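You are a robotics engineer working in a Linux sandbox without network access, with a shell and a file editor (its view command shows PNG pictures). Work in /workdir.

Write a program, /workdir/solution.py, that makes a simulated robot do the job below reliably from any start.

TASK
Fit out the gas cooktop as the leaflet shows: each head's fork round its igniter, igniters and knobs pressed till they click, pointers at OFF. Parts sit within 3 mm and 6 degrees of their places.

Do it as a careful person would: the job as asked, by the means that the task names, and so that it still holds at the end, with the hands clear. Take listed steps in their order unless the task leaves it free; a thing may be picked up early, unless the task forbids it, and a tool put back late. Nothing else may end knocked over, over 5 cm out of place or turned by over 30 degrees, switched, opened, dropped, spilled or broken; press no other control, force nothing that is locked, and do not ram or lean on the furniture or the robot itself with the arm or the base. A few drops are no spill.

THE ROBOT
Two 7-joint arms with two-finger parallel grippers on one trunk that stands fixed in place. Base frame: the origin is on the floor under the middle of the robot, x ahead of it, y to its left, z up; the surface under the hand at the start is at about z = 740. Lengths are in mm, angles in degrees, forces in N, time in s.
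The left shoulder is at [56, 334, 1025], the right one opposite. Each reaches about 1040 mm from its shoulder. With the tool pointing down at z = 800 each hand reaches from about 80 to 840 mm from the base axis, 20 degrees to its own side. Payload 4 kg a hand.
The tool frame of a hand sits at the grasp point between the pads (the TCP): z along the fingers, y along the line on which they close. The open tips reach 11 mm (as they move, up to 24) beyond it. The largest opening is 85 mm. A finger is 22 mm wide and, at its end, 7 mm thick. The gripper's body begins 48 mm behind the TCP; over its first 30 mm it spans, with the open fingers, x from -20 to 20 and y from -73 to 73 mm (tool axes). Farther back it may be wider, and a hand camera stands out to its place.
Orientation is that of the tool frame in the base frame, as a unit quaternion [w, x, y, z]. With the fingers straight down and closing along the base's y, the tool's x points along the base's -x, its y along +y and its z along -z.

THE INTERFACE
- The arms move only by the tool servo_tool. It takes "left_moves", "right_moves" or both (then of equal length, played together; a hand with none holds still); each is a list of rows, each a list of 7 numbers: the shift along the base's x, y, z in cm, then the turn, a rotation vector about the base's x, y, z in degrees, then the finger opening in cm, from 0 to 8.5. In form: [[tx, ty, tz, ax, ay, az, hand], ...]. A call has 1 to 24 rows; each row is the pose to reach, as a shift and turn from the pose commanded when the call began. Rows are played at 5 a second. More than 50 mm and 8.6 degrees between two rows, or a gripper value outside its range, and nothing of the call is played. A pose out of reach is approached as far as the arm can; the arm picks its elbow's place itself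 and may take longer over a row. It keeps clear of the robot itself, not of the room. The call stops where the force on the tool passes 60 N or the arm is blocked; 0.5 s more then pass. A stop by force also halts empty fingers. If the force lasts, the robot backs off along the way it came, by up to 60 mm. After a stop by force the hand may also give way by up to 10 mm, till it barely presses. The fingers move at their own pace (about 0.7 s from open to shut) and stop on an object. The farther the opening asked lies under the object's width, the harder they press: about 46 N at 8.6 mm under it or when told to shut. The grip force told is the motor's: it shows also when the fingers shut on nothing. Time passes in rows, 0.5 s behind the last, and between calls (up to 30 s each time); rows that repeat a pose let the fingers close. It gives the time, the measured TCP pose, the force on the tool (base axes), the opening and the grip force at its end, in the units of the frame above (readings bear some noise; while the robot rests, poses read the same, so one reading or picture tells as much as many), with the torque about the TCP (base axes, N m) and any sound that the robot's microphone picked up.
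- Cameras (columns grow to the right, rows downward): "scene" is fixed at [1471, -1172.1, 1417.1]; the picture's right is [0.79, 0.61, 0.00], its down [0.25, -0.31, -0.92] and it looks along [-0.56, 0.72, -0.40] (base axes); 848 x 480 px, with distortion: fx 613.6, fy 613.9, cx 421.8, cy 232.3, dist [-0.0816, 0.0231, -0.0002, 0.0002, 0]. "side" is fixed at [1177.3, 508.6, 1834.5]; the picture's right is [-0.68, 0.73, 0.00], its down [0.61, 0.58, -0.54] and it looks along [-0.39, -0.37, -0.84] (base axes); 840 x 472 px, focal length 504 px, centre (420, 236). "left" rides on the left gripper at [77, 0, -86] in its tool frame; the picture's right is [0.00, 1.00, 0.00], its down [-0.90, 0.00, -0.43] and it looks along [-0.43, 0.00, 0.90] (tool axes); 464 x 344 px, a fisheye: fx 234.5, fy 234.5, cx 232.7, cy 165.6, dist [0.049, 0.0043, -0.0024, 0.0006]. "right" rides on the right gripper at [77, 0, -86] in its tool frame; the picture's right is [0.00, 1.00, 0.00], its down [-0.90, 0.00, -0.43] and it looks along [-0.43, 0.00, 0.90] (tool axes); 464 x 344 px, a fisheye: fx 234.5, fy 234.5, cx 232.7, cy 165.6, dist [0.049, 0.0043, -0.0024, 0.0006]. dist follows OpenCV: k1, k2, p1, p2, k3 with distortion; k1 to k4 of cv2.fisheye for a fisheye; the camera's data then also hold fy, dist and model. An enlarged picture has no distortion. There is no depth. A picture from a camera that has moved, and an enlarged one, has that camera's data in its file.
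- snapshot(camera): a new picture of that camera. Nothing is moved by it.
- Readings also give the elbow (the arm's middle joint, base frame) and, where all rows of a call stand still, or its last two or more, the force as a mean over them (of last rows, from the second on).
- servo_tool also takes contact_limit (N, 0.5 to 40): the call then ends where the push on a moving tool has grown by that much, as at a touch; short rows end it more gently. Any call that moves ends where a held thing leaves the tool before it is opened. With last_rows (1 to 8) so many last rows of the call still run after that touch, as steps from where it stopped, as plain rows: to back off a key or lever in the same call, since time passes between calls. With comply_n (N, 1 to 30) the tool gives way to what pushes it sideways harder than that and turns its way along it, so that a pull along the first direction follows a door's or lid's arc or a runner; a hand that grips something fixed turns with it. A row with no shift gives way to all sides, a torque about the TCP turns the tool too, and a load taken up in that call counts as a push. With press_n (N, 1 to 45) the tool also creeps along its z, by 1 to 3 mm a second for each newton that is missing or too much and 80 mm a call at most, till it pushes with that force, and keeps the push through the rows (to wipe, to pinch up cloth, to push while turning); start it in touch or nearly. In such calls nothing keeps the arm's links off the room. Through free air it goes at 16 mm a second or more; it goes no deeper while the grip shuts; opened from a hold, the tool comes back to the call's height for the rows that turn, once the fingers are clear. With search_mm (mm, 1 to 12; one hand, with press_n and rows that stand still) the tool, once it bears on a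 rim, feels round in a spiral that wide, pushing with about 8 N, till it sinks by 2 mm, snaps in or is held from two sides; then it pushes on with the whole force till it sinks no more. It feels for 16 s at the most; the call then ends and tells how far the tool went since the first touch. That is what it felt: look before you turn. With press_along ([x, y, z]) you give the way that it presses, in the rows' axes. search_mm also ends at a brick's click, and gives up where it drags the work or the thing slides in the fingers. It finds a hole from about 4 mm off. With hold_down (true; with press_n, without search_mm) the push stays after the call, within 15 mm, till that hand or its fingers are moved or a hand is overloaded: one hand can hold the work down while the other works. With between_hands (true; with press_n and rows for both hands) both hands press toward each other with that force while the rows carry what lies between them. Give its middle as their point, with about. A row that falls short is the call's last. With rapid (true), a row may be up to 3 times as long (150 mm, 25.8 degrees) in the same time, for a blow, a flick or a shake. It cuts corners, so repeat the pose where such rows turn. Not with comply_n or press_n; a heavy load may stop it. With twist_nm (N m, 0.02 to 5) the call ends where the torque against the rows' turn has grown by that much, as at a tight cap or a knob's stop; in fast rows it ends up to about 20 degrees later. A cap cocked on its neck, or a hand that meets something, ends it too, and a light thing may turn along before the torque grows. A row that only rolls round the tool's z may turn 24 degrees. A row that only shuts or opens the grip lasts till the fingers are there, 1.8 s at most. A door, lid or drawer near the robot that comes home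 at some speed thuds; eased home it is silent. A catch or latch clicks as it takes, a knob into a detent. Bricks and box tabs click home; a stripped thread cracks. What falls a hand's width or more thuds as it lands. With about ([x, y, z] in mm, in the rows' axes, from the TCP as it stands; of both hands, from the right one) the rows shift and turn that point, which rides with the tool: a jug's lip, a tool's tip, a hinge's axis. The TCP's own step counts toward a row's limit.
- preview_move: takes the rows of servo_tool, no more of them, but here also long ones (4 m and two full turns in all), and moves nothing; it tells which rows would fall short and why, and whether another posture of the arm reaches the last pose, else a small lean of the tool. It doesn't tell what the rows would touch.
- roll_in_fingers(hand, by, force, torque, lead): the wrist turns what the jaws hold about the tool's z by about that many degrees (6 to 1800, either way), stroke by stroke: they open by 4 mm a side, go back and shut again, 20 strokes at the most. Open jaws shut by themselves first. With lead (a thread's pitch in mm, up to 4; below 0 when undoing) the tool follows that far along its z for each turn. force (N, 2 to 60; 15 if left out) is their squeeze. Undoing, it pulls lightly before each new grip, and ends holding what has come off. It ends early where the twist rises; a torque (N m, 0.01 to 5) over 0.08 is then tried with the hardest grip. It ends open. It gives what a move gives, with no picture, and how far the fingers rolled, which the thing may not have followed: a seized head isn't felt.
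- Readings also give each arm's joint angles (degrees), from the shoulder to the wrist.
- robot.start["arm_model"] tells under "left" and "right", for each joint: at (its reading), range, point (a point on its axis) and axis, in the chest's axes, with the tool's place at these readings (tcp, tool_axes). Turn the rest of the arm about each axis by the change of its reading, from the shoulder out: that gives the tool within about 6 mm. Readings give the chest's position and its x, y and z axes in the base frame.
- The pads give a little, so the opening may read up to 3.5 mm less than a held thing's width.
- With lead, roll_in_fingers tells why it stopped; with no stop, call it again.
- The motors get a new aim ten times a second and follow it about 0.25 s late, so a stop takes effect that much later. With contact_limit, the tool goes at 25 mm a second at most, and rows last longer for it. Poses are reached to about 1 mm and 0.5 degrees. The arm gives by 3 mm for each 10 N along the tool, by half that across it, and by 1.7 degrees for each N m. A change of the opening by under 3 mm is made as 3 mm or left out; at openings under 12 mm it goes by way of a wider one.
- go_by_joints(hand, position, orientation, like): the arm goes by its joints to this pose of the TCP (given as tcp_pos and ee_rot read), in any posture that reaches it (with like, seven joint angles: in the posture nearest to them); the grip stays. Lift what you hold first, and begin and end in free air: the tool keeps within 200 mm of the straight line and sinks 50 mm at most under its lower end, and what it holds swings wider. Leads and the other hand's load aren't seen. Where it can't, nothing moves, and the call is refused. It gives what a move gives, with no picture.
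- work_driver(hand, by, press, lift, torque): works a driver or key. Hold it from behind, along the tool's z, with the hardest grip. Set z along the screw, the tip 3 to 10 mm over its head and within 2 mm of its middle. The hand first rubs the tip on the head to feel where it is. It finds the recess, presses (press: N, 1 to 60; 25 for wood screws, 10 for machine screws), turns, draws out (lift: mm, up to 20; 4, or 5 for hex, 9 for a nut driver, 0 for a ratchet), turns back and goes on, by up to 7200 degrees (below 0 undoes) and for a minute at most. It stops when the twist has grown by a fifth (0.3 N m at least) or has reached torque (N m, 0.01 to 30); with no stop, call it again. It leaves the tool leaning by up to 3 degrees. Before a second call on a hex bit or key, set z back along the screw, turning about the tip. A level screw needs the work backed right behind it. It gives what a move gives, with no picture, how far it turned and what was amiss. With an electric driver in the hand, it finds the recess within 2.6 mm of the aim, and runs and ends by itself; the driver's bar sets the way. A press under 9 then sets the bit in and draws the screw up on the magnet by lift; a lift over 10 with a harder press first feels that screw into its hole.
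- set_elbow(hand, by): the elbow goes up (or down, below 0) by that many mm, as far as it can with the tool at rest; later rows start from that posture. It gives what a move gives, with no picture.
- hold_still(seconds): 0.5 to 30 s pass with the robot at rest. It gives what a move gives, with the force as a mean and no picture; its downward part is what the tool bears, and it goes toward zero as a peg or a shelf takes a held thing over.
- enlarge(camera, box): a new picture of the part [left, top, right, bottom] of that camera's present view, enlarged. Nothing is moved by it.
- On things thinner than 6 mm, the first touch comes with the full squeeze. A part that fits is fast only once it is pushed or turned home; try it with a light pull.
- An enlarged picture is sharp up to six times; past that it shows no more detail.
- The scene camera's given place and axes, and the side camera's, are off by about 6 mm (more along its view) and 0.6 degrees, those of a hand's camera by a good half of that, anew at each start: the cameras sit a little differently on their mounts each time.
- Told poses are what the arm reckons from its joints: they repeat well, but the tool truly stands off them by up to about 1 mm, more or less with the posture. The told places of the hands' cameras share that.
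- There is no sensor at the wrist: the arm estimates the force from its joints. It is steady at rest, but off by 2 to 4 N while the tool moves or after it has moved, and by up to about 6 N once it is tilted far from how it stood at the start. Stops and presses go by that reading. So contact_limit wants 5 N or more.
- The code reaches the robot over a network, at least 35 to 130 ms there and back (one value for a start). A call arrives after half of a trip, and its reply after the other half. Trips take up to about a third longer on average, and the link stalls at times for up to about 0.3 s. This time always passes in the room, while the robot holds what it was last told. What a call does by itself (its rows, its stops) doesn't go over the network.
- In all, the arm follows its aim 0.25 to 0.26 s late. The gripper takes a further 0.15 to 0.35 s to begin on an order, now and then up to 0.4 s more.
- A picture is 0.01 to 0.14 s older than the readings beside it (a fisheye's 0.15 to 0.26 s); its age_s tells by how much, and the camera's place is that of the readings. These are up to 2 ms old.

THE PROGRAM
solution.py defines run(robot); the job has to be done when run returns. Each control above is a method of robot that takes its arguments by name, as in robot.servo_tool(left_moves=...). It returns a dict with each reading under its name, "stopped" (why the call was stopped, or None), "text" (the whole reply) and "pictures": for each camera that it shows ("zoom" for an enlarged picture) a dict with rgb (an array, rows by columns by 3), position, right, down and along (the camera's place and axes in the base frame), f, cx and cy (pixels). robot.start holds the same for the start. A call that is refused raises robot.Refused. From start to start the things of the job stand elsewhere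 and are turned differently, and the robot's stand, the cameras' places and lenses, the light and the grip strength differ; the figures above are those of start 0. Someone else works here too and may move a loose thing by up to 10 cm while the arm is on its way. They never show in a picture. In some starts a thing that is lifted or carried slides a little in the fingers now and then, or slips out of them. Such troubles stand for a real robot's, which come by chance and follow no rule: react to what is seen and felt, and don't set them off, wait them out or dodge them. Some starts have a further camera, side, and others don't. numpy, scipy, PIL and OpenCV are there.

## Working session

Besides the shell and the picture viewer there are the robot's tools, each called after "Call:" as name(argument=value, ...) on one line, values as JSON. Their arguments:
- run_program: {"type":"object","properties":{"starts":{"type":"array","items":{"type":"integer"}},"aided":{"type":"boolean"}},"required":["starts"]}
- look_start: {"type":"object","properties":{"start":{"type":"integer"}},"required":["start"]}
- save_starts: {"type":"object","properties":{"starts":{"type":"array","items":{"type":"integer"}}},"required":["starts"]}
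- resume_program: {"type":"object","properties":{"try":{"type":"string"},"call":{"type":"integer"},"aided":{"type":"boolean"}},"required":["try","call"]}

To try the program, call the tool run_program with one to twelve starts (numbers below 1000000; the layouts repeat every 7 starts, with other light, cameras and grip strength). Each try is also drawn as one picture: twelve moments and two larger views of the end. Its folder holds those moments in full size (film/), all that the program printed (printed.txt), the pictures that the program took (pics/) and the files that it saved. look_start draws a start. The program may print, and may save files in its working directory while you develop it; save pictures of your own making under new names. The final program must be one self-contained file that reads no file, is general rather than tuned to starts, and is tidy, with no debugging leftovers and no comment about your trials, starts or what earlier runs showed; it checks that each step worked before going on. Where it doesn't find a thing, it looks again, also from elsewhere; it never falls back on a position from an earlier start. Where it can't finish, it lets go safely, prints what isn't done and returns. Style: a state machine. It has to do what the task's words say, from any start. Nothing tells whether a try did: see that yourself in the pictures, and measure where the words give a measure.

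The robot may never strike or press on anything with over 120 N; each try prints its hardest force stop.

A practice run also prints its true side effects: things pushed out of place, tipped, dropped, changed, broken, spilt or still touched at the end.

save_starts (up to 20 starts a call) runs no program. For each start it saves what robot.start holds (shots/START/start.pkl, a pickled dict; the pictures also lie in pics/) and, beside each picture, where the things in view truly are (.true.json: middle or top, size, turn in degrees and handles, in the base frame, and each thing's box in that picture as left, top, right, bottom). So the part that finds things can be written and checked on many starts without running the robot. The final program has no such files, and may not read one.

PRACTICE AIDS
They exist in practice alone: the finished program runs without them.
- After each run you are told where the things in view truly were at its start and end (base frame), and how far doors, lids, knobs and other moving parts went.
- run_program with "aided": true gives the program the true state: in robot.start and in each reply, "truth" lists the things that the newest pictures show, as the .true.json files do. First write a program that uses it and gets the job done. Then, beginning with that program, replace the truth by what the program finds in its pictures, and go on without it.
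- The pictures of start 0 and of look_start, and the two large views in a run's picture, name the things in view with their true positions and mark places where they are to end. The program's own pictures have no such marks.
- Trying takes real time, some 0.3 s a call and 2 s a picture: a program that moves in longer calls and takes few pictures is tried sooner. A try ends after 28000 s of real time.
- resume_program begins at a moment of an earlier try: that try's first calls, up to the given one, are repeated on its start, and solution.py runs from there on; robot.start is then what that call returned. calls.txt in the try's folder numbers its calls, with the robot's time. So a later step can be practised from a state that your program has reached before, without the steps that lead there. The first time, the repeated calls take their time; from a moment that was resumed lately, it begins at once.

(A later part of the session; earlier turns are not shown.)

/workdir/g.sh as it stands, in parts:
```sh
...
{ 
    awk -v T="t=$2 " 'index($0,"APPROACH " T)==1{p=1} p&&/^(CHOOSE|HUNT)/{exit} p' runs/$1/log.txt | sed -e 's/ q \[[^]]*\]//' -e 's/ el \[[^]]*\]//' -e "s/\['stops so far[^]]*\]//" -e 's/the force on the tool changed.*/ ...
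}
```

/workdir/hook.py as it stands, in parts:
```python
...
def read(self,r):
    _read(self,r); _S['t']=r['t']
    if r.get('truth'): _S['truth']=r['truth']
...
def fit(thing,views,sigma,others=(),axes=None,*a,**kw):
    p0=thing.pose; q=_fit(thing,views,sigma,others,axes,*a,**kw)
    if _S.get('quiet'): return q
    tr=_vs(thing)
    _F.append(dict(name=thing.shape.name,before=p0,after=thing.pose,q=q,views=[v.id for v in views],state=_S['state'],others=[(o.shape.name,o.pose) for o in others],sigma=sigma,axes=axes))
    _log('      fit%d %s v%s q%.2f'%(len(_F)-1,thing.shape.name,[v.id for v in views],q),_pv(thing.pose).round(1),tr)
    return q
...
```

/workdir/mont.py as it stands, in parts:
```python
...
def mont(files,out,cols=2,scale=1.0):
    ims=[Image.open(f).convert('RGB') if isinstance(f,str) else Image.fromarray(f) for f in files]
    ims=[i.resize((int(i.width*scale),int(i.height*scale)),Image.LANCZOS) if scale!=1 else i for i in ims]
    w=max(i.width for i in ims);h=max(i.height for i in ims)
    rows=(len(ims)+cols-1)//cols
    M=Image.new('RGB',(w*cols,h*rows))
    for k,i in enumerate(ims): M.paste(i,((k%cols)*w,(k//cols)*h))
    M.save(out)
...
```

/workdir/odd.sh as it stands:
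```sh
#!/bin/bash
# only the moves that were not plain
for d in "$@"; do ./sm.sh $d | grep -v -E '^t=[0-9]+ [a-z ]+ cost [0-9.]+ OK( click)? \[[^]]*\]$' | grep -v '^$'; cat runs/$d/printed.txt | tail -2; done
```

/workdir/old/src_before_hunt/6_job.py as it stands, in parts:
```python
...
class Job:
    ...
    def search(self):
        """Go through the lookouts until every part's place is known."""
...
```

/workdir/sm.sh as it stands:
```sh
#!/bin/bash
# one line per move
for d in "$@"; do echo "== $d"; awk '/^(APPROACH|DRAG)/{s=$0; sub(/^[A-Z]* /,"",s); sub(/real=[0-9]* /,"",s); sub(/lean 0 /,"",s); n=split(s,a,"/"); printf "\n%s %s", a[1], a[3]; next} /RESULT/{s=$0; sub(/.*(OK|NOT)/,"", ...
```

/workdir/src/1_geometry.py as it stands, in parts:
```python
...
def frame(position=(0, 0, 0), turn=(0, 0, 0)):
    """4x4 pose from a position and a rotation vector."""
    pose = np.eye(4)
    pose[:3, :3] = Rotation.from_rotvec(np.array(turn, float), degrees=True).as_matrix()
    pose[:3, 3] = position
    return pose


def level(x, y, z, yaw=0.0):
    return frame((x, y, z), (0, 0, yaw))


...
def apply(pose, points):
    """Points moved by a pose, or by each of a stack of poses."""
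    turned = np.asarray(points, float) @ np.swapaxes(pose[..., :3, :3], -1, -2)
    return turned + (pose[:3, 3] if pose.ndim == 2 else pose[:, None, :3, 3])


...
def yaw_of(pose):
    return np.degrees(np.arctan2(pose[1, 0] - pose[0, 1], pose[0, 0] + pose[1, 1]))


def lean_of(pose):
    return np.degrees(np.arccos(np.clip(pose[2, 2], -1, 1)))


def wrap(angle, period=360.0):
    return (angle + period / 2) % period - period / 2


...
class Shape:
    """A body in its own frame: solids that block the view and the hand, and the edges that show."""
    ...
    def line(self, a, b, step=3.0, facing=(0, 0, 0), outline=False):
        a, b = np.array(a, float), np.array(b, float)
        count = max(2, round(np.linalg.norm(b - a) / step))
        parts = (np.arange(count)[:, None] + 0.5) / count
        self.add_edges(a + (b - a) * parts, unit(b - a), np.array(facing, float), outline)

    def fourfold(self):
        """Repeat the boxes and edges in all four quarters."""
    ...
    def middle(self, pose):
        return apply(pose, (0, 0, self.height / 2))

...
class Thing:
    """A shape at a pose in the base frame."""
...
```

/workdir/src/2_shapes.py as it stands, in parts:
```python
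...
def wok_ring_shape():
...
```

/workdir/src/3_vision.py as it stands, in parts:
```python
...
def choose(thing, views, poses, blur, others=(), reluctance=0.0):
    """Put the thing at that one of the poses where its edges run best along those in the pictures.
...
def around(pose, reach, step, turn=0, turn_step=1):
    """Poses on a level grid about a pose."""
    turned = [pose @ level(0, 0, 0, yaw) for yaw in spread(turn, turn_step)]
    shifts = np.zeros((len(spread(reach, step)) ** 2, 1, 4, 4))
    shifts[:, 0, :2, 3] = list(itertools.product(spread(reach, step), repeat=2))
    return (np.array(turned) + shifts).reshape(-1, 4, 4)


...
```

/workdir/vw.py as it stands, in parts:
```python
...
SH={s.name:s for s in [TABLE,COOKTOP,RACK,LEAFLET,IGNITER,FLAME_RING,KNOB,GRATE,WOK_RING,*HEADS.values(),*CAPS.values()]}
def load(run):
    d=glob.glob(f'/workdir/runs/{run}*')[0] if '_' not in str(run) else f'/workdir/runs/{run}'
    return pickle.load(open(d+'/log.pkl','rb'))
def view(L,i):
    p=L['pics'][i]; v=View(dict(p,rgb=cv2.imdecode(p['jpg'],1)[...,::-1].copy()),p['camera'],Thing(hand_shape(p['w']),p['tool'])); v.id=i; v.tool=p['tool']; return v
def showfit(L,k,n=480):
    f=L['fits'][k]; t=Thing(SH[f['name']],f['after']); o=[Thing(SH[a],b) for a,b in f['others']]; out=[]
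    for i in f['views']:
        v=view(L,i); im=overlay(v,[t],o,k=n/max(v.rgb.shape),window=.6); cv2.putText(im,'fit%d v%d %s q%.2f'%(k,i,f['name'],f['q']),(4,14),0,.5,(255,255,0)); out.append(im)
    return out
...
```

```bash
cd /workdir && ./odd.sh 025_start0 025_start2 025_start4 025_start5 025_start6 | grep -v "HAND OK" | cut -c1-170; grep -c leant runs/025*/log.txt; awk '/^APPROACH.*wok ring \/ wok/{n=NR} {L[NR]=$0} END{for(i=n;i<=NR;i++)print L[i]}' runs/025_start2/log.txt | sed -e 's/ q \[[^]]*\]//' -e 's/ el \[[^]]*\]//' -e "s/\['stops so far[^]]*\]//" -e 's/the force on the tool changed.*/touch/' -e "s/'press_along': \[0, 0, -1\], //" | tr -s ' ' | cut -c1-170
```

```text
== 025_start0
t=71 handover right cost 1.0 HAND NOT [-3.2 -0.7 1. -0.4 1.1]
t=265 small head right cost 1.6 PUT_BACK FORGET(small) insp+
t=568 handover left cost 1.0 HAND SLIP PUT_BACK FORGET(flame) insp+
t=861 handover right cost 1.0 HAND SLIP PUT_BACK FORGET(large) insp- insp- insp- insp- insp- hunt insp+
t=1036 relay right lean 107 cost 12.7 FORGET(large) insp+
t=1116 large cap right lean 2 cost 1.1 SLIP heldF PUT_BACK FORGET(large) insp+
t=1172 large cap right lean 3 cost 1.5 OK [ 0.6 0.9 -0.6 0.4 0. ]
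t=1206 handover left cost 1.0 HAND SLIP PUT_BACK FORGET(small) insp+
t=1369 handover left cost 1.0 HAND NOT [-1.3 2.3 1.2 1. 0.3]
t=1530 wok ring left cost 0.1 probe NOT [-2.4 2. -0.7 0.7 0. ]
REPORT t=1612 real=1745
The cooktop is fitted out.
== 025_start2
t=1045 handover right cost 1.0 PUT_BACK FORGET(large) insp+
t=1102 large cap right lean 1 cost 1.9 OK [ 0.1 0.8 -0.4 -0. 0. ]
t=1318 wok ring left cost 0.1 probe NOT [-0.5 0.4 1.3 -1.6 4.5]
t=1350 wok ring right lean 4 cost 0.0 OK [-0.9 1.7 2.7 -0.2 0. ]
REPORT t=1386 real=1446
The cooktop is fitted out.
== 025_start4
t=154 handover left lean 177 cost 2.9 HAND PUT_BACK FORGET(large) insp+
t=281 handover left lean 173 cost 3.1 HAND NOT [-0.2 0.3 -0.6 -5.9 0. ]
t=500 handover left lean 179 cost 2.9 HAND SLIP PUT_BACK FORGET(medium) insp+
t=559 drag [-29. -14. 0.] left lean 178 cost 3.0 FORGET(medium) insp+
t=828 handover left cost 1.0 PUT_BACK FORGET(flame) insp+
t=1069 medium cap left cost 1.2 probe OK [ 0.3 1.7 -0.3 0. 0. ]
t=1384 handover right lean 180 cost 1.3 SLIP PUT_BACK FORGET(small) insp+
t=1541 large grate right cost 0.1 SLIP heldF PUT_BACK FORGET(grate) insp+
REPORT t=1843 real=1932
The cooktop is fitted out.
== 025_start5
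t=107 handover right cost 1.0 PUT_BACK FORGET(medium) insp+
t=164 medium head right lean 1 cost 2.1 OK [ 0.3 -0.2 -0.1 -0. 0. ]
t=618 handover right cost 1.0 HAND PUT_BACK FORGET(large) insp+
t=726 large cap right lean 4 cost 1.3 OK [ 0.7 0.5 -0.1 0. 0. ]
t=973 handover left cost 1.0 HAND PUT_BACK FORGET(wok) insp+
t=1086 wok ring left lean 1 cost 0.2 OK [ 0.6 0.5 -1. 0.4 0. ]
REPORT t=1135 real=1137
The cooktop is fitted out.
== 025_start6
t=289 handover right cost 1.0 HAND NOT [-0.7 -0.5 -4.9 -1.2 2.5]
t=1238 large grate right cost 0.1 FORGET(grate) insp+
REPORT t=1523 real=1553
The cooktop is fitted out.
runs/025_start0/log.txt:0
runs/025_start2/log.txt:0
runs/025_start4/log.txt:0
runs/025_start5/log.txt:0
runs/025_start6/log.txt:0
APPROACH t=1350 real=1412 wok ring / wok ring / right lean 4 cost 0.0
 #713 1355.9 l n20 [ 539.6 428.8 1059.8] h-0 t10 err [-0.4 -1.2 -0.3] 0.4 F [-0.6, -4.2, -1.8] w 16.7 0.1 
 #714 1359.7 r n16 [564.5 -65. 936.9] h29 t6 err [-0.6 0.6 0.8] 0.1 F [-1.3, -2.2, 1.0] w 16.7 0.0 
 fit220 wok ring v[194] q0.87 [ 593.9 -117.2 834. -91.8 4.5] | vs truth [ 2.6 -2.5 -1. ] yaw 0.2 tilt 4
GRASP t=1360 real=1417
 #716 1361.6 r n6 [566.1 -68.3 902.5] h28 t6 err [-1.8 0.7 0.2] 0.1 F [-1.5, 1.0, -0.3] w 16.7 0.0 
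 #717 1363.0 r n4 [567.4 -69.3 892.2] h28 t6 err [-0.5 -0.3 -0.1] 0.1 F [-2.4, -0.9, 2.0] w 16.7 0.0 
 #718 1364.7 r n6 {'contact_limit': 8} [568.6 -68.7 866.5] h28 t6 err [ 0.7 0.3 -0.9] 0.4 F [-1.5, -0.5, 2.3] w 16.7 0.1 
 #719 1366.0 r n1 [567.9 -68.7 865.5] h28 t6 err [-0.7 0. -1. ] 0.4 F [-1.8, -0.9, 2.6] w 8.0 50.8 
 #720 1368.4 r n9 [568.5 -69.3 889. ] h29 t6 err [ 0.6 -0.3 1.6] 0.6 F [-1.2, -0.9, -3.7] w 8.0 50.6 
 fit221 wok ring v[195] q0.56 [ 599. -117. 853.9 -91.2 2.7] | vs truth [ 3.2 -1.5 -1.2] yaw -2.2 tilt 0
 held True [-1.26 2.06 -2.08 1.71 0.83 0.13]
CARRY t=1368 real=1427
 #722 1370.0 r n4 [558.9 -68.9 903.9] h30 t8 err [-2.2 0.5 -0.6] 0.4 F [-1.3, -0.8, -2.6] w 8.0 50.4 
 fit222 wok ring v[196] q0.62 [ 590.4 -114.6 867.5 -89.7 1.1] | vs truth [ 3.1 -1.7 -1.5] yaw -2.7 tilt 3
 held True [-1. 1.48 -2.04 2.92 1.21 0.18]
 fit223 cooktop v[197] q0.92 [668.7 -12.1 786.7 90.1 0.1] | vs truth [ 2.7 -2.1 0.7] yaw 0.1 tilt 0
 fit224 grate v[197] q0.89 [ 595.2 -117.7 786.5 90.2 0. ] | vs truth [ 2.2 -1.7 0.5] yaw 0.2 tilt 0
ALIGN t=1370 real=1430
 #725 1371.6 r n4 [563.6 -71.8 904.3] h30 t7 err [-2.3 0.5 -0.1] 0.2 F [-2.4, 0.0, -1.8] w 8.0 50.9 
 #726 1373.0 r n4 [566.2 -71.3 888.7] h30 t7 err [ 0.3 1. -0. ] 0.4 F [-2.1, -0.7, -1.6] w 8.0 50.2 
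 #727 1374.3 r n4 [566.4 -73. 880.8] h30 t7 err [ 0.5 -0.7 0.1] 0.2 F [-0.3, -1.4, -3.1] w 8.0 50.7 
 fit225 wok ring v[198] q0.60 [ 597.8 -119.1 843.7 -89.7 0.7] | vs truth [ 2.6 -2.1 -2.3] yaw -2.7 tilt 2
 held True [-0.93 1.53 -2.23 3.32 1.17 0.24]
SEAT_PART t=1374 real=1435
 #729 1376.5 r n7 {'contact_limit': 8} [564.5 -71.2 871.4] h30 t6 err [-1.6 1. 3. ] 0.9 F [0.3, -0.7, -0.3] w 8.0 50.6 stopped in row 7 (right hand): touch
RELEASE t=1376 real=1439
 #730 1377.6 r n1 [564.7 -71.3 871.5] h30 t6 err [ 0.2 -0.1 0.1] 0.5 F [-0.7, -1.7, 1.6] w 17.3 0.1 
 #731 1379.8 r n8 [564.4 -71.3 941.3] h30 t6 err [-0.3 0. -0.2] 0.1 F [-1.5, -0.9, 1.0] w 17.3 0.0 
CHECK t=1380 real=1442
 fit226 wok ring v[199] q0.21 [ 593.1 -117.1 834.6 -90.1 1.1] | vs truth [ 0.1 -2.9 -3.4] yaw -3.1 tilt 6
 fit227 wok ring v[199] q0.42 [ 595.6 -116.4 835. -90.1 1.4] | vs truth [ 2.7 -2.1 -3. ] yaw -3.1 tilt 6
 RESULT wok ring OK [-0.9 1.7 2.7 -0.2 0. ]
CHOOSE_MOVE t=1380 real=1443
FINISH t=1380 real=1443
 #733 1383.5 r n15 [ 537.5 -428.8 1059.4] h0 t10 err [-2.5 1.2 -0.7] 0.3 F [-1.5, -0.8, 0.3] w 17.3 0.0 
 #734 1384.8 l n4 [ 540.4 429.6 1059.8] h0 t10 err [ 0.4 -0.4 -0.3] 0.3 F [-0.6, -1.7, -1.4] w 16.7 0.0 
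 #735 1386.2 r n4 [ 540.4 -430.1 1060.6] h-0 t10 err [ 0.4 -0.1 0.5] 0.4 F [-2.6, 0.6, 1.3] w 17.3 0.0 
REPORT t=1386 real=1446
```

```bash
cd /workdir && cat vw.py; python3 - <<'E'
import re,glob,collections,numpy as np
Q=collections.defaultdict(list); H=collections.defaultdict(list)
for f in sorted(glob.glob('runs/02[2-5]*/log.txt')):
    L=open(f).read().split('\n')
    for i,l in enumerate(L):
        if 'RESULT' in l and ' OK ' in l and 'relay' not in l:
            m=[re.search(r'fit\d+ (.*?) v\[.*q([\d.]+)',x) for x in L[i-2:i]]
            if all(m): Q[m[0][1].split()[-1]].append((max(float(x[2]) for x in m),f[5:-8],i))
        if l.startswith('SEAT_PART'):
            m=re.search(r'fit\d+ (.*?) v\[.*q([\d.]+)',L[i-2])
            if m: H[m[1].split()[-1]].append(float(m[2]))
for k,v in Q.items(): v.sort(); print(k,len(v),[(a,b) for a,b,c in v[:4]],'p10',v[len(v)//10][0])
for k,v in H.items(): print('held',k,np.percentile(v,[0,2,10,50]).round(2))
E
python3 vw.py 025_start2 220 221 225 227
```

```text
exec(open('/workdir/dev.py').read().replace('[1-3]','[1-6]'))
SH={s.name:s for s in [TABLE,COOKTOP,RACK,LEAFLET,IGNITER,FLAME_RING,KNOB,GRATE,WOK_RING,*HEADS.values(),*CAPS.values()]}
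def load(run):
    d=glob.glob(f'/workdir/runs/{run}*')[0] if '_' not in str(run) else f'/workdir/runs/{run}'
    return pickle.load(open(d+'/log.pkl','rb'))
def view(L,i):
    p=L['pics'][i]; v=View(dict(p,rgb=cv2.imdecode(p['jpg'],1)[...,::-1].copy()),p['camera'],Thing(hand_shape(p['w']),p['tool'])); v.id=i; v.tool=p['tool']; return v
def showfit(L,k,n=480):
    f=L['fits'][k]; t=Thing(SH[f['name']],f['after']); o=[Thing(SH[a],b) for a,b in f['others']]; out=[]
    for i in f['views']:
        v=view(L,i); im=overlay(v,[t],o,k=n/max(v.rgb.shape),window=.6); cv2.putText(im,'fit%d v%d %s q%.2f'%(k,i,f['name'],f['q']),(4,14),0,.5,(255,255,0)); out.append(im)
    return out
if __name__=='__main__':
    L=load(sys.argv[1]); ims=[]
    for a in sys.argv[2:]:
        if a[0]=='v': im=(view(L,int(a[1:])).rgb*255).astype(np.uint8); cv2.putText(im,a,(4,14),0,.5,(255,255,0)); ims.append(im)
        else: ims+=showfit(L,int(a))
    mont(ims,'v/a.png',min(4,len(ims)))
igniter 54 [(0.7, '023_start115'), (0.75, '023_start110'), (0.78, '023_start115'), (0.83, '023_start116')] p10 0.84
head 77 [(0.75, '023_start117'), (0.76, '024_start2'), (0.78, '025_start5'), (0.79, '022_start102')] p10 0.81
ring 49 [(0.42, '025_start2'), (0.81, '023_start108'), (0.81, '024_start3'), (0.82, '025_start5')] p10 0.84
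cap 74 [(0.48, '025_start0'), (0.5, '022_start105'), (0.57, '025_start5'), (0.61, '023_start113')] p10 0.66
knob 48 [(0.95, '022_start100'), (0.95, '023_start108'), (0.95, '023_start110'), (0.95, '023_start115')] p10 0.96
grate 56 [(0.86, '022_start104'), (0.88, '023_start111'), (0.89, '023_start108'), (0.89, '023_start109')] p10 0.9
held igniter [0.84 0.88 0.91 0.95]
held head [0.49 0.55 0.71 0.86]
held ring [0.58 0.65 0.79 0.89]
held cap [0.48 0.69 0.76 0.84]
held knob [0.88 0.89 0.93 0.98]
held grate [0.54 0.78 0.84 0.94]
```

View /workdir/v/a.png

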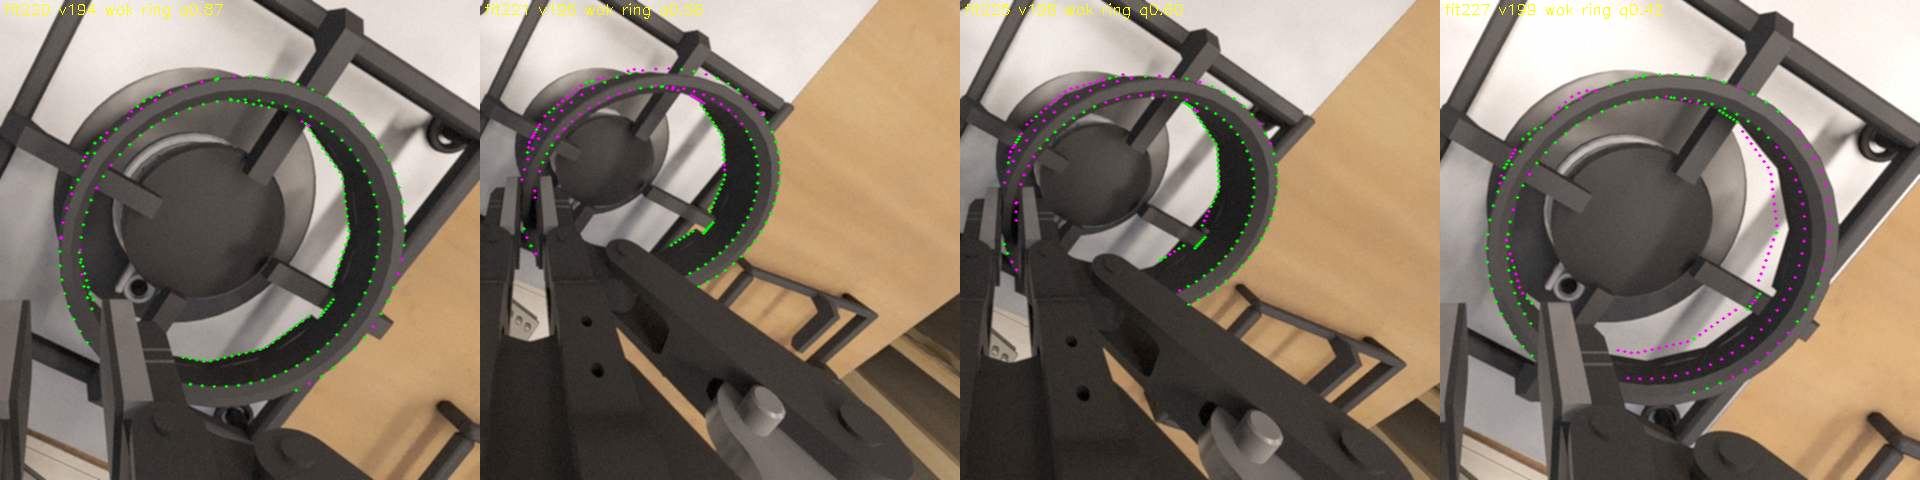

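```bash
cd /workdir && cat > t56.py <<'E'
import sys; A=sys.argv[1:]; sys.argv=['x']
exec(open('vw.py').read().split("if __name__")[0])
import collections
D=collections.defaultdict(list)
for d in sorted(sum([glob.glob('runs/%s*/log.pkl'%a) for a in A[1:]],[])):
    L=pickle.load(open(d,'rb')); F=L['fits']
    for k,f in enumerate(F):
        if A[0]=='check':
            if f['state']!='check' or F[k-1]['state']!='check' or F[k-1]['views']!=f['views']: continue
            g=max(F[k-1:k+1],key=lambda f:f['q'])
        else:
            if f['state'] not in('grasp','carry','align') or f['axes'] is None or f['name']=='cooktop': continue
            g=f
        if g['q']>0.8: D[f['name'].split()[-1]].append(0); continue
        V=[view(L,i) for i in g['views']]; o=[Thing(SH[a],b) for a,b in g['others']]; t=Thing(SH[g['name']],g['after'])
        q0=fit(Thing(t.shape,t.pose),V,(.1,)*6,o,windows=(.6,))
        q=fit(t,V,(2,2,3,4,4,3),o,frame(t.shape.middle(t.pose)),(3,2,1.4,.9,.6)); D[f['name'].split()[-1]].append(q-q0)
        if q-q0>.06:
            T=[x for x in (L['pics'][g['views'][0]]['truth'] or []) if x['name'].split()[-1]==g['name'].split()[-1]]
            c=lambda P:apply(P,(0,8.5 if 'head' in t.shape.name else 0,t.shape.height/2)); tr=min(T,key=lambda x:np.linalg.norm(c(t.pose)-x['centre'])) if T else None
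            print(d[5:-8],k,g['state'],g['name'],'q %.2f>%.2f'%(q0,q),'d',(t.pose-g['after'])[:3,3].round(1),'lean %.1f>%.1f'%(lean_of(g['after']),lean_of(t.pose)),'dyaw %.1f'%wrap(yaw_of(t.pose)-yaw_of(g['after'])),*(['truth tilt',tr.get('tilt'),'err',(c(g['after'])-tr['centre']).round(1),(c(t.pose)-tr['centre']).round(1),'yaw %.1f>%.1f'%tuple(wrap(yaw_of(P)-tr['yaw'],t.shape.symmetry) for P in (g['after'],t.pose))] if tr else []),flush=True)
for k,v in D.items(): print(k,len(v),np.sum(np.array(v)!=0))
E
(python3 t56.py check 022 023 024 025 > /tmp/a.txt 2>&1 & python3 t56.py held 024 025 > /tmp/b.txt 2>&1; wait); cat /tmp/a.txt /tmp/b.txt | tr -s ' ' | cut -c1-190
```

```text
023_start109 207 check wok ring q 0.68>0.83 d [ 0.1 -0.1 -0.3] lean 3.3>4.8 dyaw -1.1
024_start1 258 check wok ring q 0.70>0.84 d [ 0.7 -0.6 0.9] lean 3.7>4.4 dyaw -0.5 truth tilt 4 err [ 1.1 0.5 -2.8] [ 1.8 -0.3 -2. ] yaw 0.7>0.1
025_start0 175 check small cap q 0.52>0.58 d [ 0.1 -0.1 0.2] lean 1.8>0.9 dyaw -0.0 truth tilt 0 err [-0.6 -0.7 0.1] [-0.7 -0.6 0.3] yaw 2.4>2.4
025_start2 227 check wok ring q 0.46>0.84 d [-0.1 -1.8 1.9] lean 1.4>6.5 dyaw 2.4 truth tilt 6 err [ 2.7 -2.1 -3. ] [ 2.6 -2.8 -1.2] yaw -3.1>-0.6
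025_start4 67 check large head q 0.71>0.86 d [ 0.1 -0.5 2.3] lean 177.5>175.0 dyaw 23.4 truth tilt 174 err [-1.2 2. -4.2] [-0.9 1.2 -1.5] yaw -11.0>12.4
025_start4 85 check large head q 0.76>0.86 d [-0.1 -0. -0.2] lean 0.0>0.4 dyaw -3.2 truth tilt 0 err [ 0.2 -0.9 -1.2] [ 0.5 -1.1 -1.5] yaw 6.3>3.1
025_start4 230 check wok ring q 0.63>0.83 d [-0.1 0.1 -0.3] lean 179.6>179.7 dyaw -60.4 truth tilt 180 err [ 1.1 -1.4 -0.7] [ 1.1 -1.4 -1. ] yaw 6.0>35.6
igniter 54 3
head 108 9
ring 78 6
cap 116 80
knob 109 0
grate 56 0
024_start1 236 grasp wok ring q 0.67>0.78 d [-0. -0.1 -0.4] lean 179.2>178.9 dyaw -26.6 truth tilt 179 err [ 1.1 -1.1 -1.8] [ 1. -1.2 -2.2] yaw 9.2>-17.3
024_start2 78 align medium head q 0.66>0.73 d [-0. -0.1 0.1] lean 0.3>0.7 dyaw 1.1 truth tilt 1 err [ 1.9 0.7 -0.2] [ 1.9 0.5 -0. ] yaw 0.6>1.7
024_start2 101 carry large head q 0.61>0.81 d [-0.2 0.3 -0.8] lean 0.9>2.9 dyaw 3.1 truth tilt 3 err [-0.3 1.7 -0.5] [-0.6 1.2 -1.4] yaw -3.4>-0.3
024_start2 102 align large head q 0.80>0.87 d [0.1 0.2 0. ] lean 0.5>2.3 dyaw 3.2 truth tilt 3 err [-0.6 2.4 -0.8] [-0.6 1.9 -0.9] yaw -2.8>0.4
024_start2 110 align large head q 0.58>0.65 d [0.2 0. 0.3] lean 0.3>0.3 dyaw -1.2 truth tilt 0 err [ 2.9 -2.6 0.9] [ 3.2 -2.4 1.3] yaw -0.2>-1.4
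024_start2 148 carry medium cap q 0.58>0.82 d [-1.5 -0.1 -2.8] lean 179.2>179.7 dyaw -13.0 truth tilt 179 err [ 3.8 -1.7 3.4] [ 2.1 -1.8 0.6] yaw -2.5>-0.4
024_start2 149 align medium cap q 0.69>0.76 d [-0.5 -0.1 -1.4] lean 179.3>179.6 dyaw 177.1 truth tilt 180 err [ 3.3 -2.4 1.5] [ 2.7 -2.4 0.1] yaw 1.2>-1.7
024_start3 66 carry large head q 0.45>0.63 d [-1. -0. -1.2] lean 1.0>4.1 dyaw 1.1 truth tilt 1 err [-1.1 2.2 -1. ] [-1.8 2. -2.7] yaw -5.0>-3.9
024_start3 67 align large head q 0.54>0.81 d [-0.3 -0.8 1.3] lean 1.1>2.6 dyaw 3.4 truth tilt 2 err [-2.2 1.1 -1. ] [-2. 1. 0.2] yaw -4.8>-1.4
024_start3 81 carry medium head q 0.74>0.85 d [-0.1 0.1 -0.3] lean 178.5>177.6 dyaw 10.6 truth tilt 178 err [-0.1 -0.5 -0.1] [-0.3 -0.4 -0.5] yaw 92.6>103.2
024_start3 89 carry medium head q 0.42>0.66 d [-0.9 -0.8 1. ] lean 0.8>1.2 dyaw 1.8 truth tilt 0 err [-1.8 1.7 -1.1] [-2.3 1. -0.3] yaw -3.8>-1.9
024_start3 111 carry flame ring q 0.79>0.88 d [-0.4 -0.2 -0.7] lean 179.3>179.2 dyaw -95.3 truth tilt 179 err [0.2 1.3 1.7] [-0.3 1.1 1. ] yaw -2.3>2.4
024_start3 167 carry large cap q 0.72>0.82 d [-0.6 -0.6 -1.3] lean 1.5>0.3 dyaw -0.0 truth tilt 0 err [-0.9 2.6 1.4] [-1.4 2. 0.1] yaw 0.2>0.2
024_start3 183 carry small cap q 0.55>0.83 d [ 0.5 -0.5 -0.5] lean 178.7>179.2 dyaw -129.2 truth tilt 179 err [-1.3 1.7 0.7] [-1. 1.3 0.2] yaw 0.9>1.7
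024_start3 184 align small cap q 0.58>0.77 d [ 1. -0.3 0.5] lean 179.1>179.1 dyaw 166.9 truth tilt 179 err [-1.7 2.3 -0. ] [-0.9 2.1 0.5] yaw -2.1>-0.2
025_start0 90 carry large head q 0.74>0.84 d [-0.1 0.2 -1.1] lean 178.9>177.0 dyaw 21.5 truth tilt 180 err [-1.3 0.6 -1.6] [-2. 0.9 -2.9] yaw 55.1>76.6
025_start2 67 carry medium head q 0.51>0.85 d [0.4 1. 0.1] lean 0.5>1.4 dyaw -2.0 truth tilt 1 err [ 1.5 -2.7 -0.1] [ 1.8 -2.1 -0.2] yaw 1.7>-0.3
025_start2 68 align medium head q 0.79>0.87 d [-0. 0.3 0.2] lean 0.8>0.6 dyaw -1.0 truth tilt 1 err [ 1.8 -2.2 0.4] [ 1.8 -2.1 0.4] yaw 1.3>0.2
025_start2 90 carry large head q 0.74>0.82 d [-0.1 0.1 -0.2] lean 0.1>0.4 dyaw 3.3 truth tilt 0 err [-0.1 2.5 -0.7] [-0.2 2. -0.9] yaw -3.8>-0.5
025_start2 200 carry wok ring q 0.64>0.72 d [ 0.1 0.7 -1.6] lean 179.6>178.2 dyaw -58.0 truth tilt 179 err [ 0.2 -2.1 0.6] [ 0.6 -1.2 -0.9] yaw -37.7>-5.7
025_start2 222 carry wok ring q 0.63>0.77 d [-0.3 -0.6 0.4] lean 1.1>2.1 dyaw 1.7 truth tilt 3 err [ 3.1 -1.7 -1.5] [ 2.8 -2.6 -1.1] yaw -2.7>-1.1
025_start2 225 align wok ring q 0.62>0.80 d [-0.2 -0.6 0.7] lean 0.7>1.8 dyaw 1.7 truth tilt 2 err [ 2.6 -2.1 -2.3] [ 2.4 -3. -1.6] yaw -2.7>-0.9
025_start4 82 carry large head q 0.56>0.76 d [-0.5 0.6 1.7] lean 1.0>1.7 dyaw -1.8 truth tilt 1 err [-0.1 -0.6 -2.4] [-0. -0.2 -0.6] yaw 12.1>10.3
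025_start4 83 align large head q 0.50>0.73 d [-0.6 0.3 1.6] lean 0.7>2.6 dyaw -0.8 truth tilt 2 err [-0.3 -0.6 -2. ] [-0.4 -0.5 -0.4] yaw 12.1>11.3
025_start4 98 align medium head q 0.74>0.81 d [-0.2 0. -0.3] lean 178.6>177.7 dyaw 50.1 truth tilt 179 err [-0.5 0.8 1.5] [-0.5 0.6 1.1] yaw -123.0>-72.9
025_start4 227 carry wok ring q 0.58>0.77 d [-0. 0.5 -1.1] lean 179.0>179.3 dyaw 71.8 truth tilt 179 err [ 0.4 -0.9 -0.2] [ 0.3 -0.3 -1.3] yaw -18.6>-36.8
025_start4 228 align wok ring q 0.60>0.78 d [-0. 0.2 -0.7] lean 179.6>179.6 dyaw -127.1 truth tilt 179 err [ 0.3 -1. -0. ] [ 0.2 -0.6 -0.7] yaw 20.3>-16.8
025_start4 232 grasp wok ring q 0.70>0.79 d [-0.1 -0.2 -0.6] lean 178.7>179.0 dyaw 14.6 truth tilt 178 err [ 0.9 -2.4 -1.1] [ 0.8 -2.6 -1.7] yaw 9.6>24.2
head 169 42
ring 136 25
cap 203 40
grate 27 1
```

```bash
cd /workdir && python3 - <<'E'
import sys; sys.argv=['x']
exec(open('vw.py').read().split("if __name__")[0])
L=load('024_start1'); ims=showfit(L,243,800)+showfit(L,245,800); mont(ims,'v/a.png',2)
E
```

```text
(no output)
```

View /workdir/v/a.png

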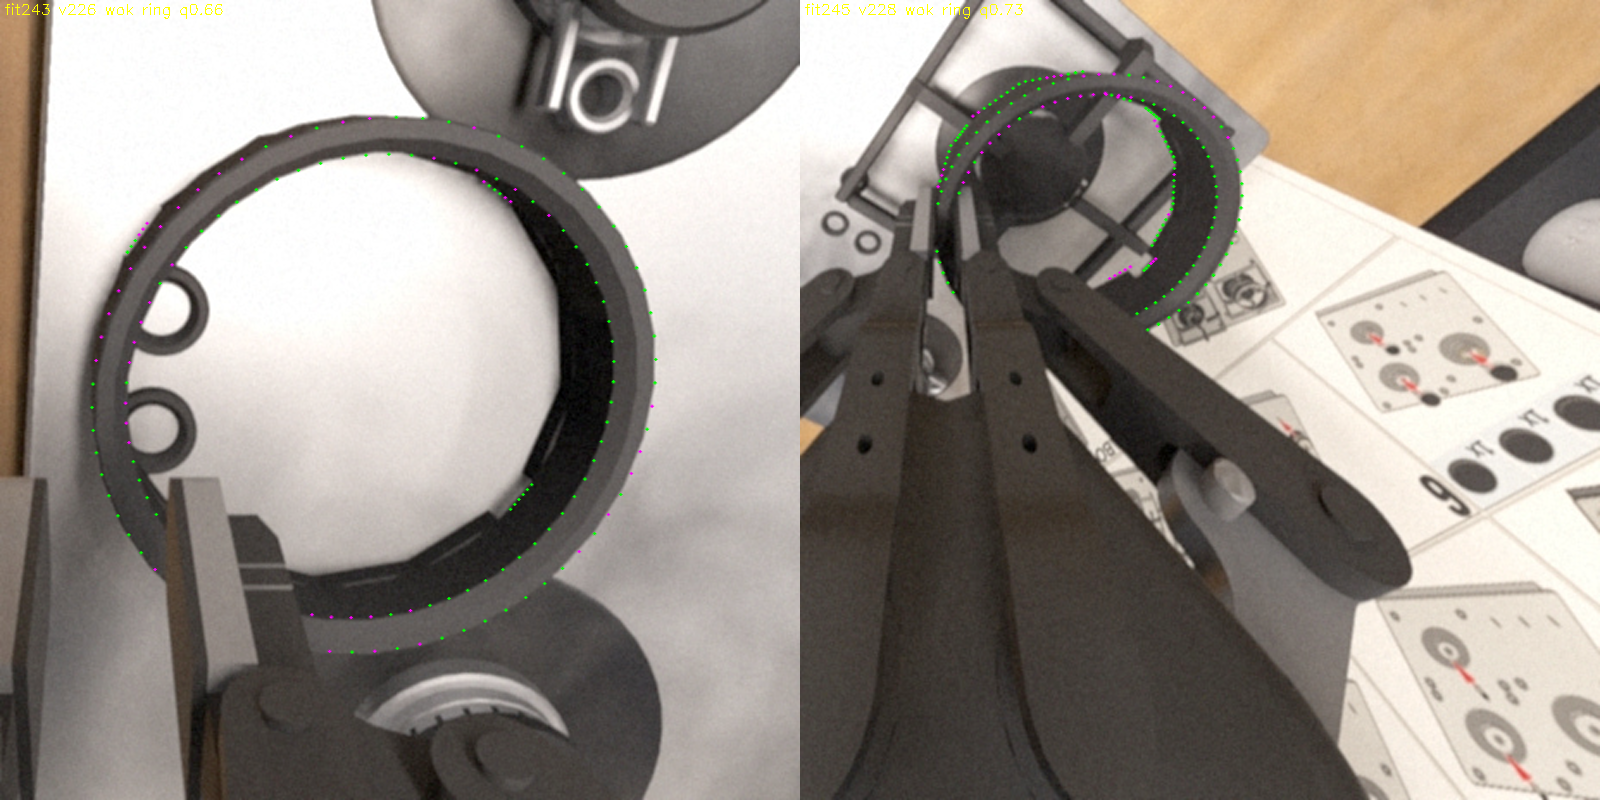

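```bash
cd /workdir && cat > t57.py <<'E'
import sys; sys.argv=['x']
exec(open('vw.py').read().split("if __name__")[0])
def variant(extra):
    s=wok_ring_shape(); e=Shape('e')
    if extra:
        for side,(x,y) in ((-1,(51.5,6)),(1,(57.7,6.5))):
            for sg in (-1,1): e.line((x,sg*y,0.5),(x,sg*y,5.8),step=extra,facing=(side,0,0))
        e.fourfold(); s.edges=np.vstack([s.edges,e.edges])
    return s
S=[variant(0),variant(1.5),variant(.8)]; E=[]
for d in sorted(glob.glob('runs/0[12]*/log.pkl')):
    if int(d[5:8])<9: continue
    L=pickle.load(open(d,'rb'))
    for k,f in enumerate(L['fits']):
        if f['name']=='wok ring' and f['state']=='grasp' and lean_of(f['after'])<10 and L['pics'][f['views'][0]]['truth']:
            T=[x for x in L['pics'][f['views'][0]]['truth'] if x['name']=='wok ring']
            if not T: continue
            V=[view(L,i) for i in f['views']]; row=[wrap(yaw_of(f['after'])-T[0]['yaw'],90)]; qs=[]
            for s in S:
                for d0 in (-4,0,4):
                    t=Thing(s,f['after']@level(0,0,0,d0)); choose(t,V,around(t.pose,0,1,12,1),.3,reluctance=.02)
                    q=fit(t,V,(1,.4,1.5,1,2,2),axes=f['axes'],windows=(.9,.6)); row.append(wrap(yaw_of(t.pose)-T[0]['yaw'],90))
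                qs.append(round(q,2))
            E.append(row)
            if np.abs(row).max()>1.3: print(d[5:-8],k,np.round(row,1),qs,flush=True)
E=np.array(E); print(len(E),'rms',np.sqrt((E**2).mean(0)).round(2))
E
python3 t57.py | tr -s ' ' | sed 's/np.float64//g'
```

```text
019_start35 268 [ 1.3 0.1 1. 0.1 -0. -0. -0. 0.1 0.1 13.9] [(0.96), (0.93), (0.74)]
019_start35 272 [-0.7 -0.7 -0.7 0. -0.6 -0.6 -0.3 -0.6 -0.6 13.6] [(0.98), (0.95), (0.73)]
019_start38 284 [-1.3 -0.3 -1. -1.7 -0.1 -0.1 -0.1 -0.1 -0.1 0.1] [(0.89), (0.89), (0.87)]
019_start40 196 [ 0.1 -3.1 0.1 -0.4 0. 0. 0. 0. 0. 0. ] [(0.89), (0.87), (0.87)]
021_start49 199 [ 0.5 -3. 0.3 0.9 -2.5 0.4 0.4 -2.1 0.4 -2.1] [(0.83), (0.8), (0.74)]
021_start51 197 [-0.1 -3.7 0. 0. 0.1 0.1 0.6 0.5 0.1 0.5] [(0.93), (0.92), (0.9)]
021_start53 183 [0.3 1. 0.3 3.9 0.9 0.4 0.9 0.8 0.4 0.8] [(0.89), (0.91), (0.9)]
021_start54 172 [1.6 0.5 1.2 0.5 0.4 0.9 0.4 0.5 0.8 0.5] [(0.92), (0.88), (0.85)]
024_start1 228 [ 0.4 -3.1 0.3 -0.4 -0. -0. -0. -0.1 -0.1 -0.1] [(0.89), (0.91), (0.9)]
024_start1 244 [ 3.7 -0.1 0.8 0.8 0.6 0.6 0.6 0.6 0.6 15.4] [(0.85), (0.82), (0.64)]
024_start2 245 [-0.1 -0.2 -0.2 3.3 0.2 0.2 0.8 0.8 0.3 0.8] [(0.83), (0.9), (0.88)]
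024_start3 211 [-0.2 -3.8 -0.1 0.6 -0.1 -0.1 -0.1 -0.1 -0.1 -0.1] [(0.91), (0.91), (0.9)]
025_start0 200 [ 3.2 0.2 0.2 0.2 -0.1 0.1 0.1 -0.1 0.1 0.1] [(0.94), (0.89), (0.88)]
025_start0 208 [ 0. 0.6 0. 0.6 0. 0. 5.6 5.6 -0. 5.6] [(0.88), (0.77), (0.77)]
025_start2 213 [2.5 1.1 1.8 1.1 0.8 1.1 0.8 0.8 0.8 0.8] [(0.89), (0.87), (0.87)]
025_start2 221 [-2.2 -0.8 -0.8 -0.1 -1.1 -1.1 -1.1 -0.9 -0.9 -0.9] [(0.62), (0.56), (0.53)]
46 rms [1.08 1.25 0.57 0.91 0.53 0.42 0.92 0.98 0.41 3.79]
```

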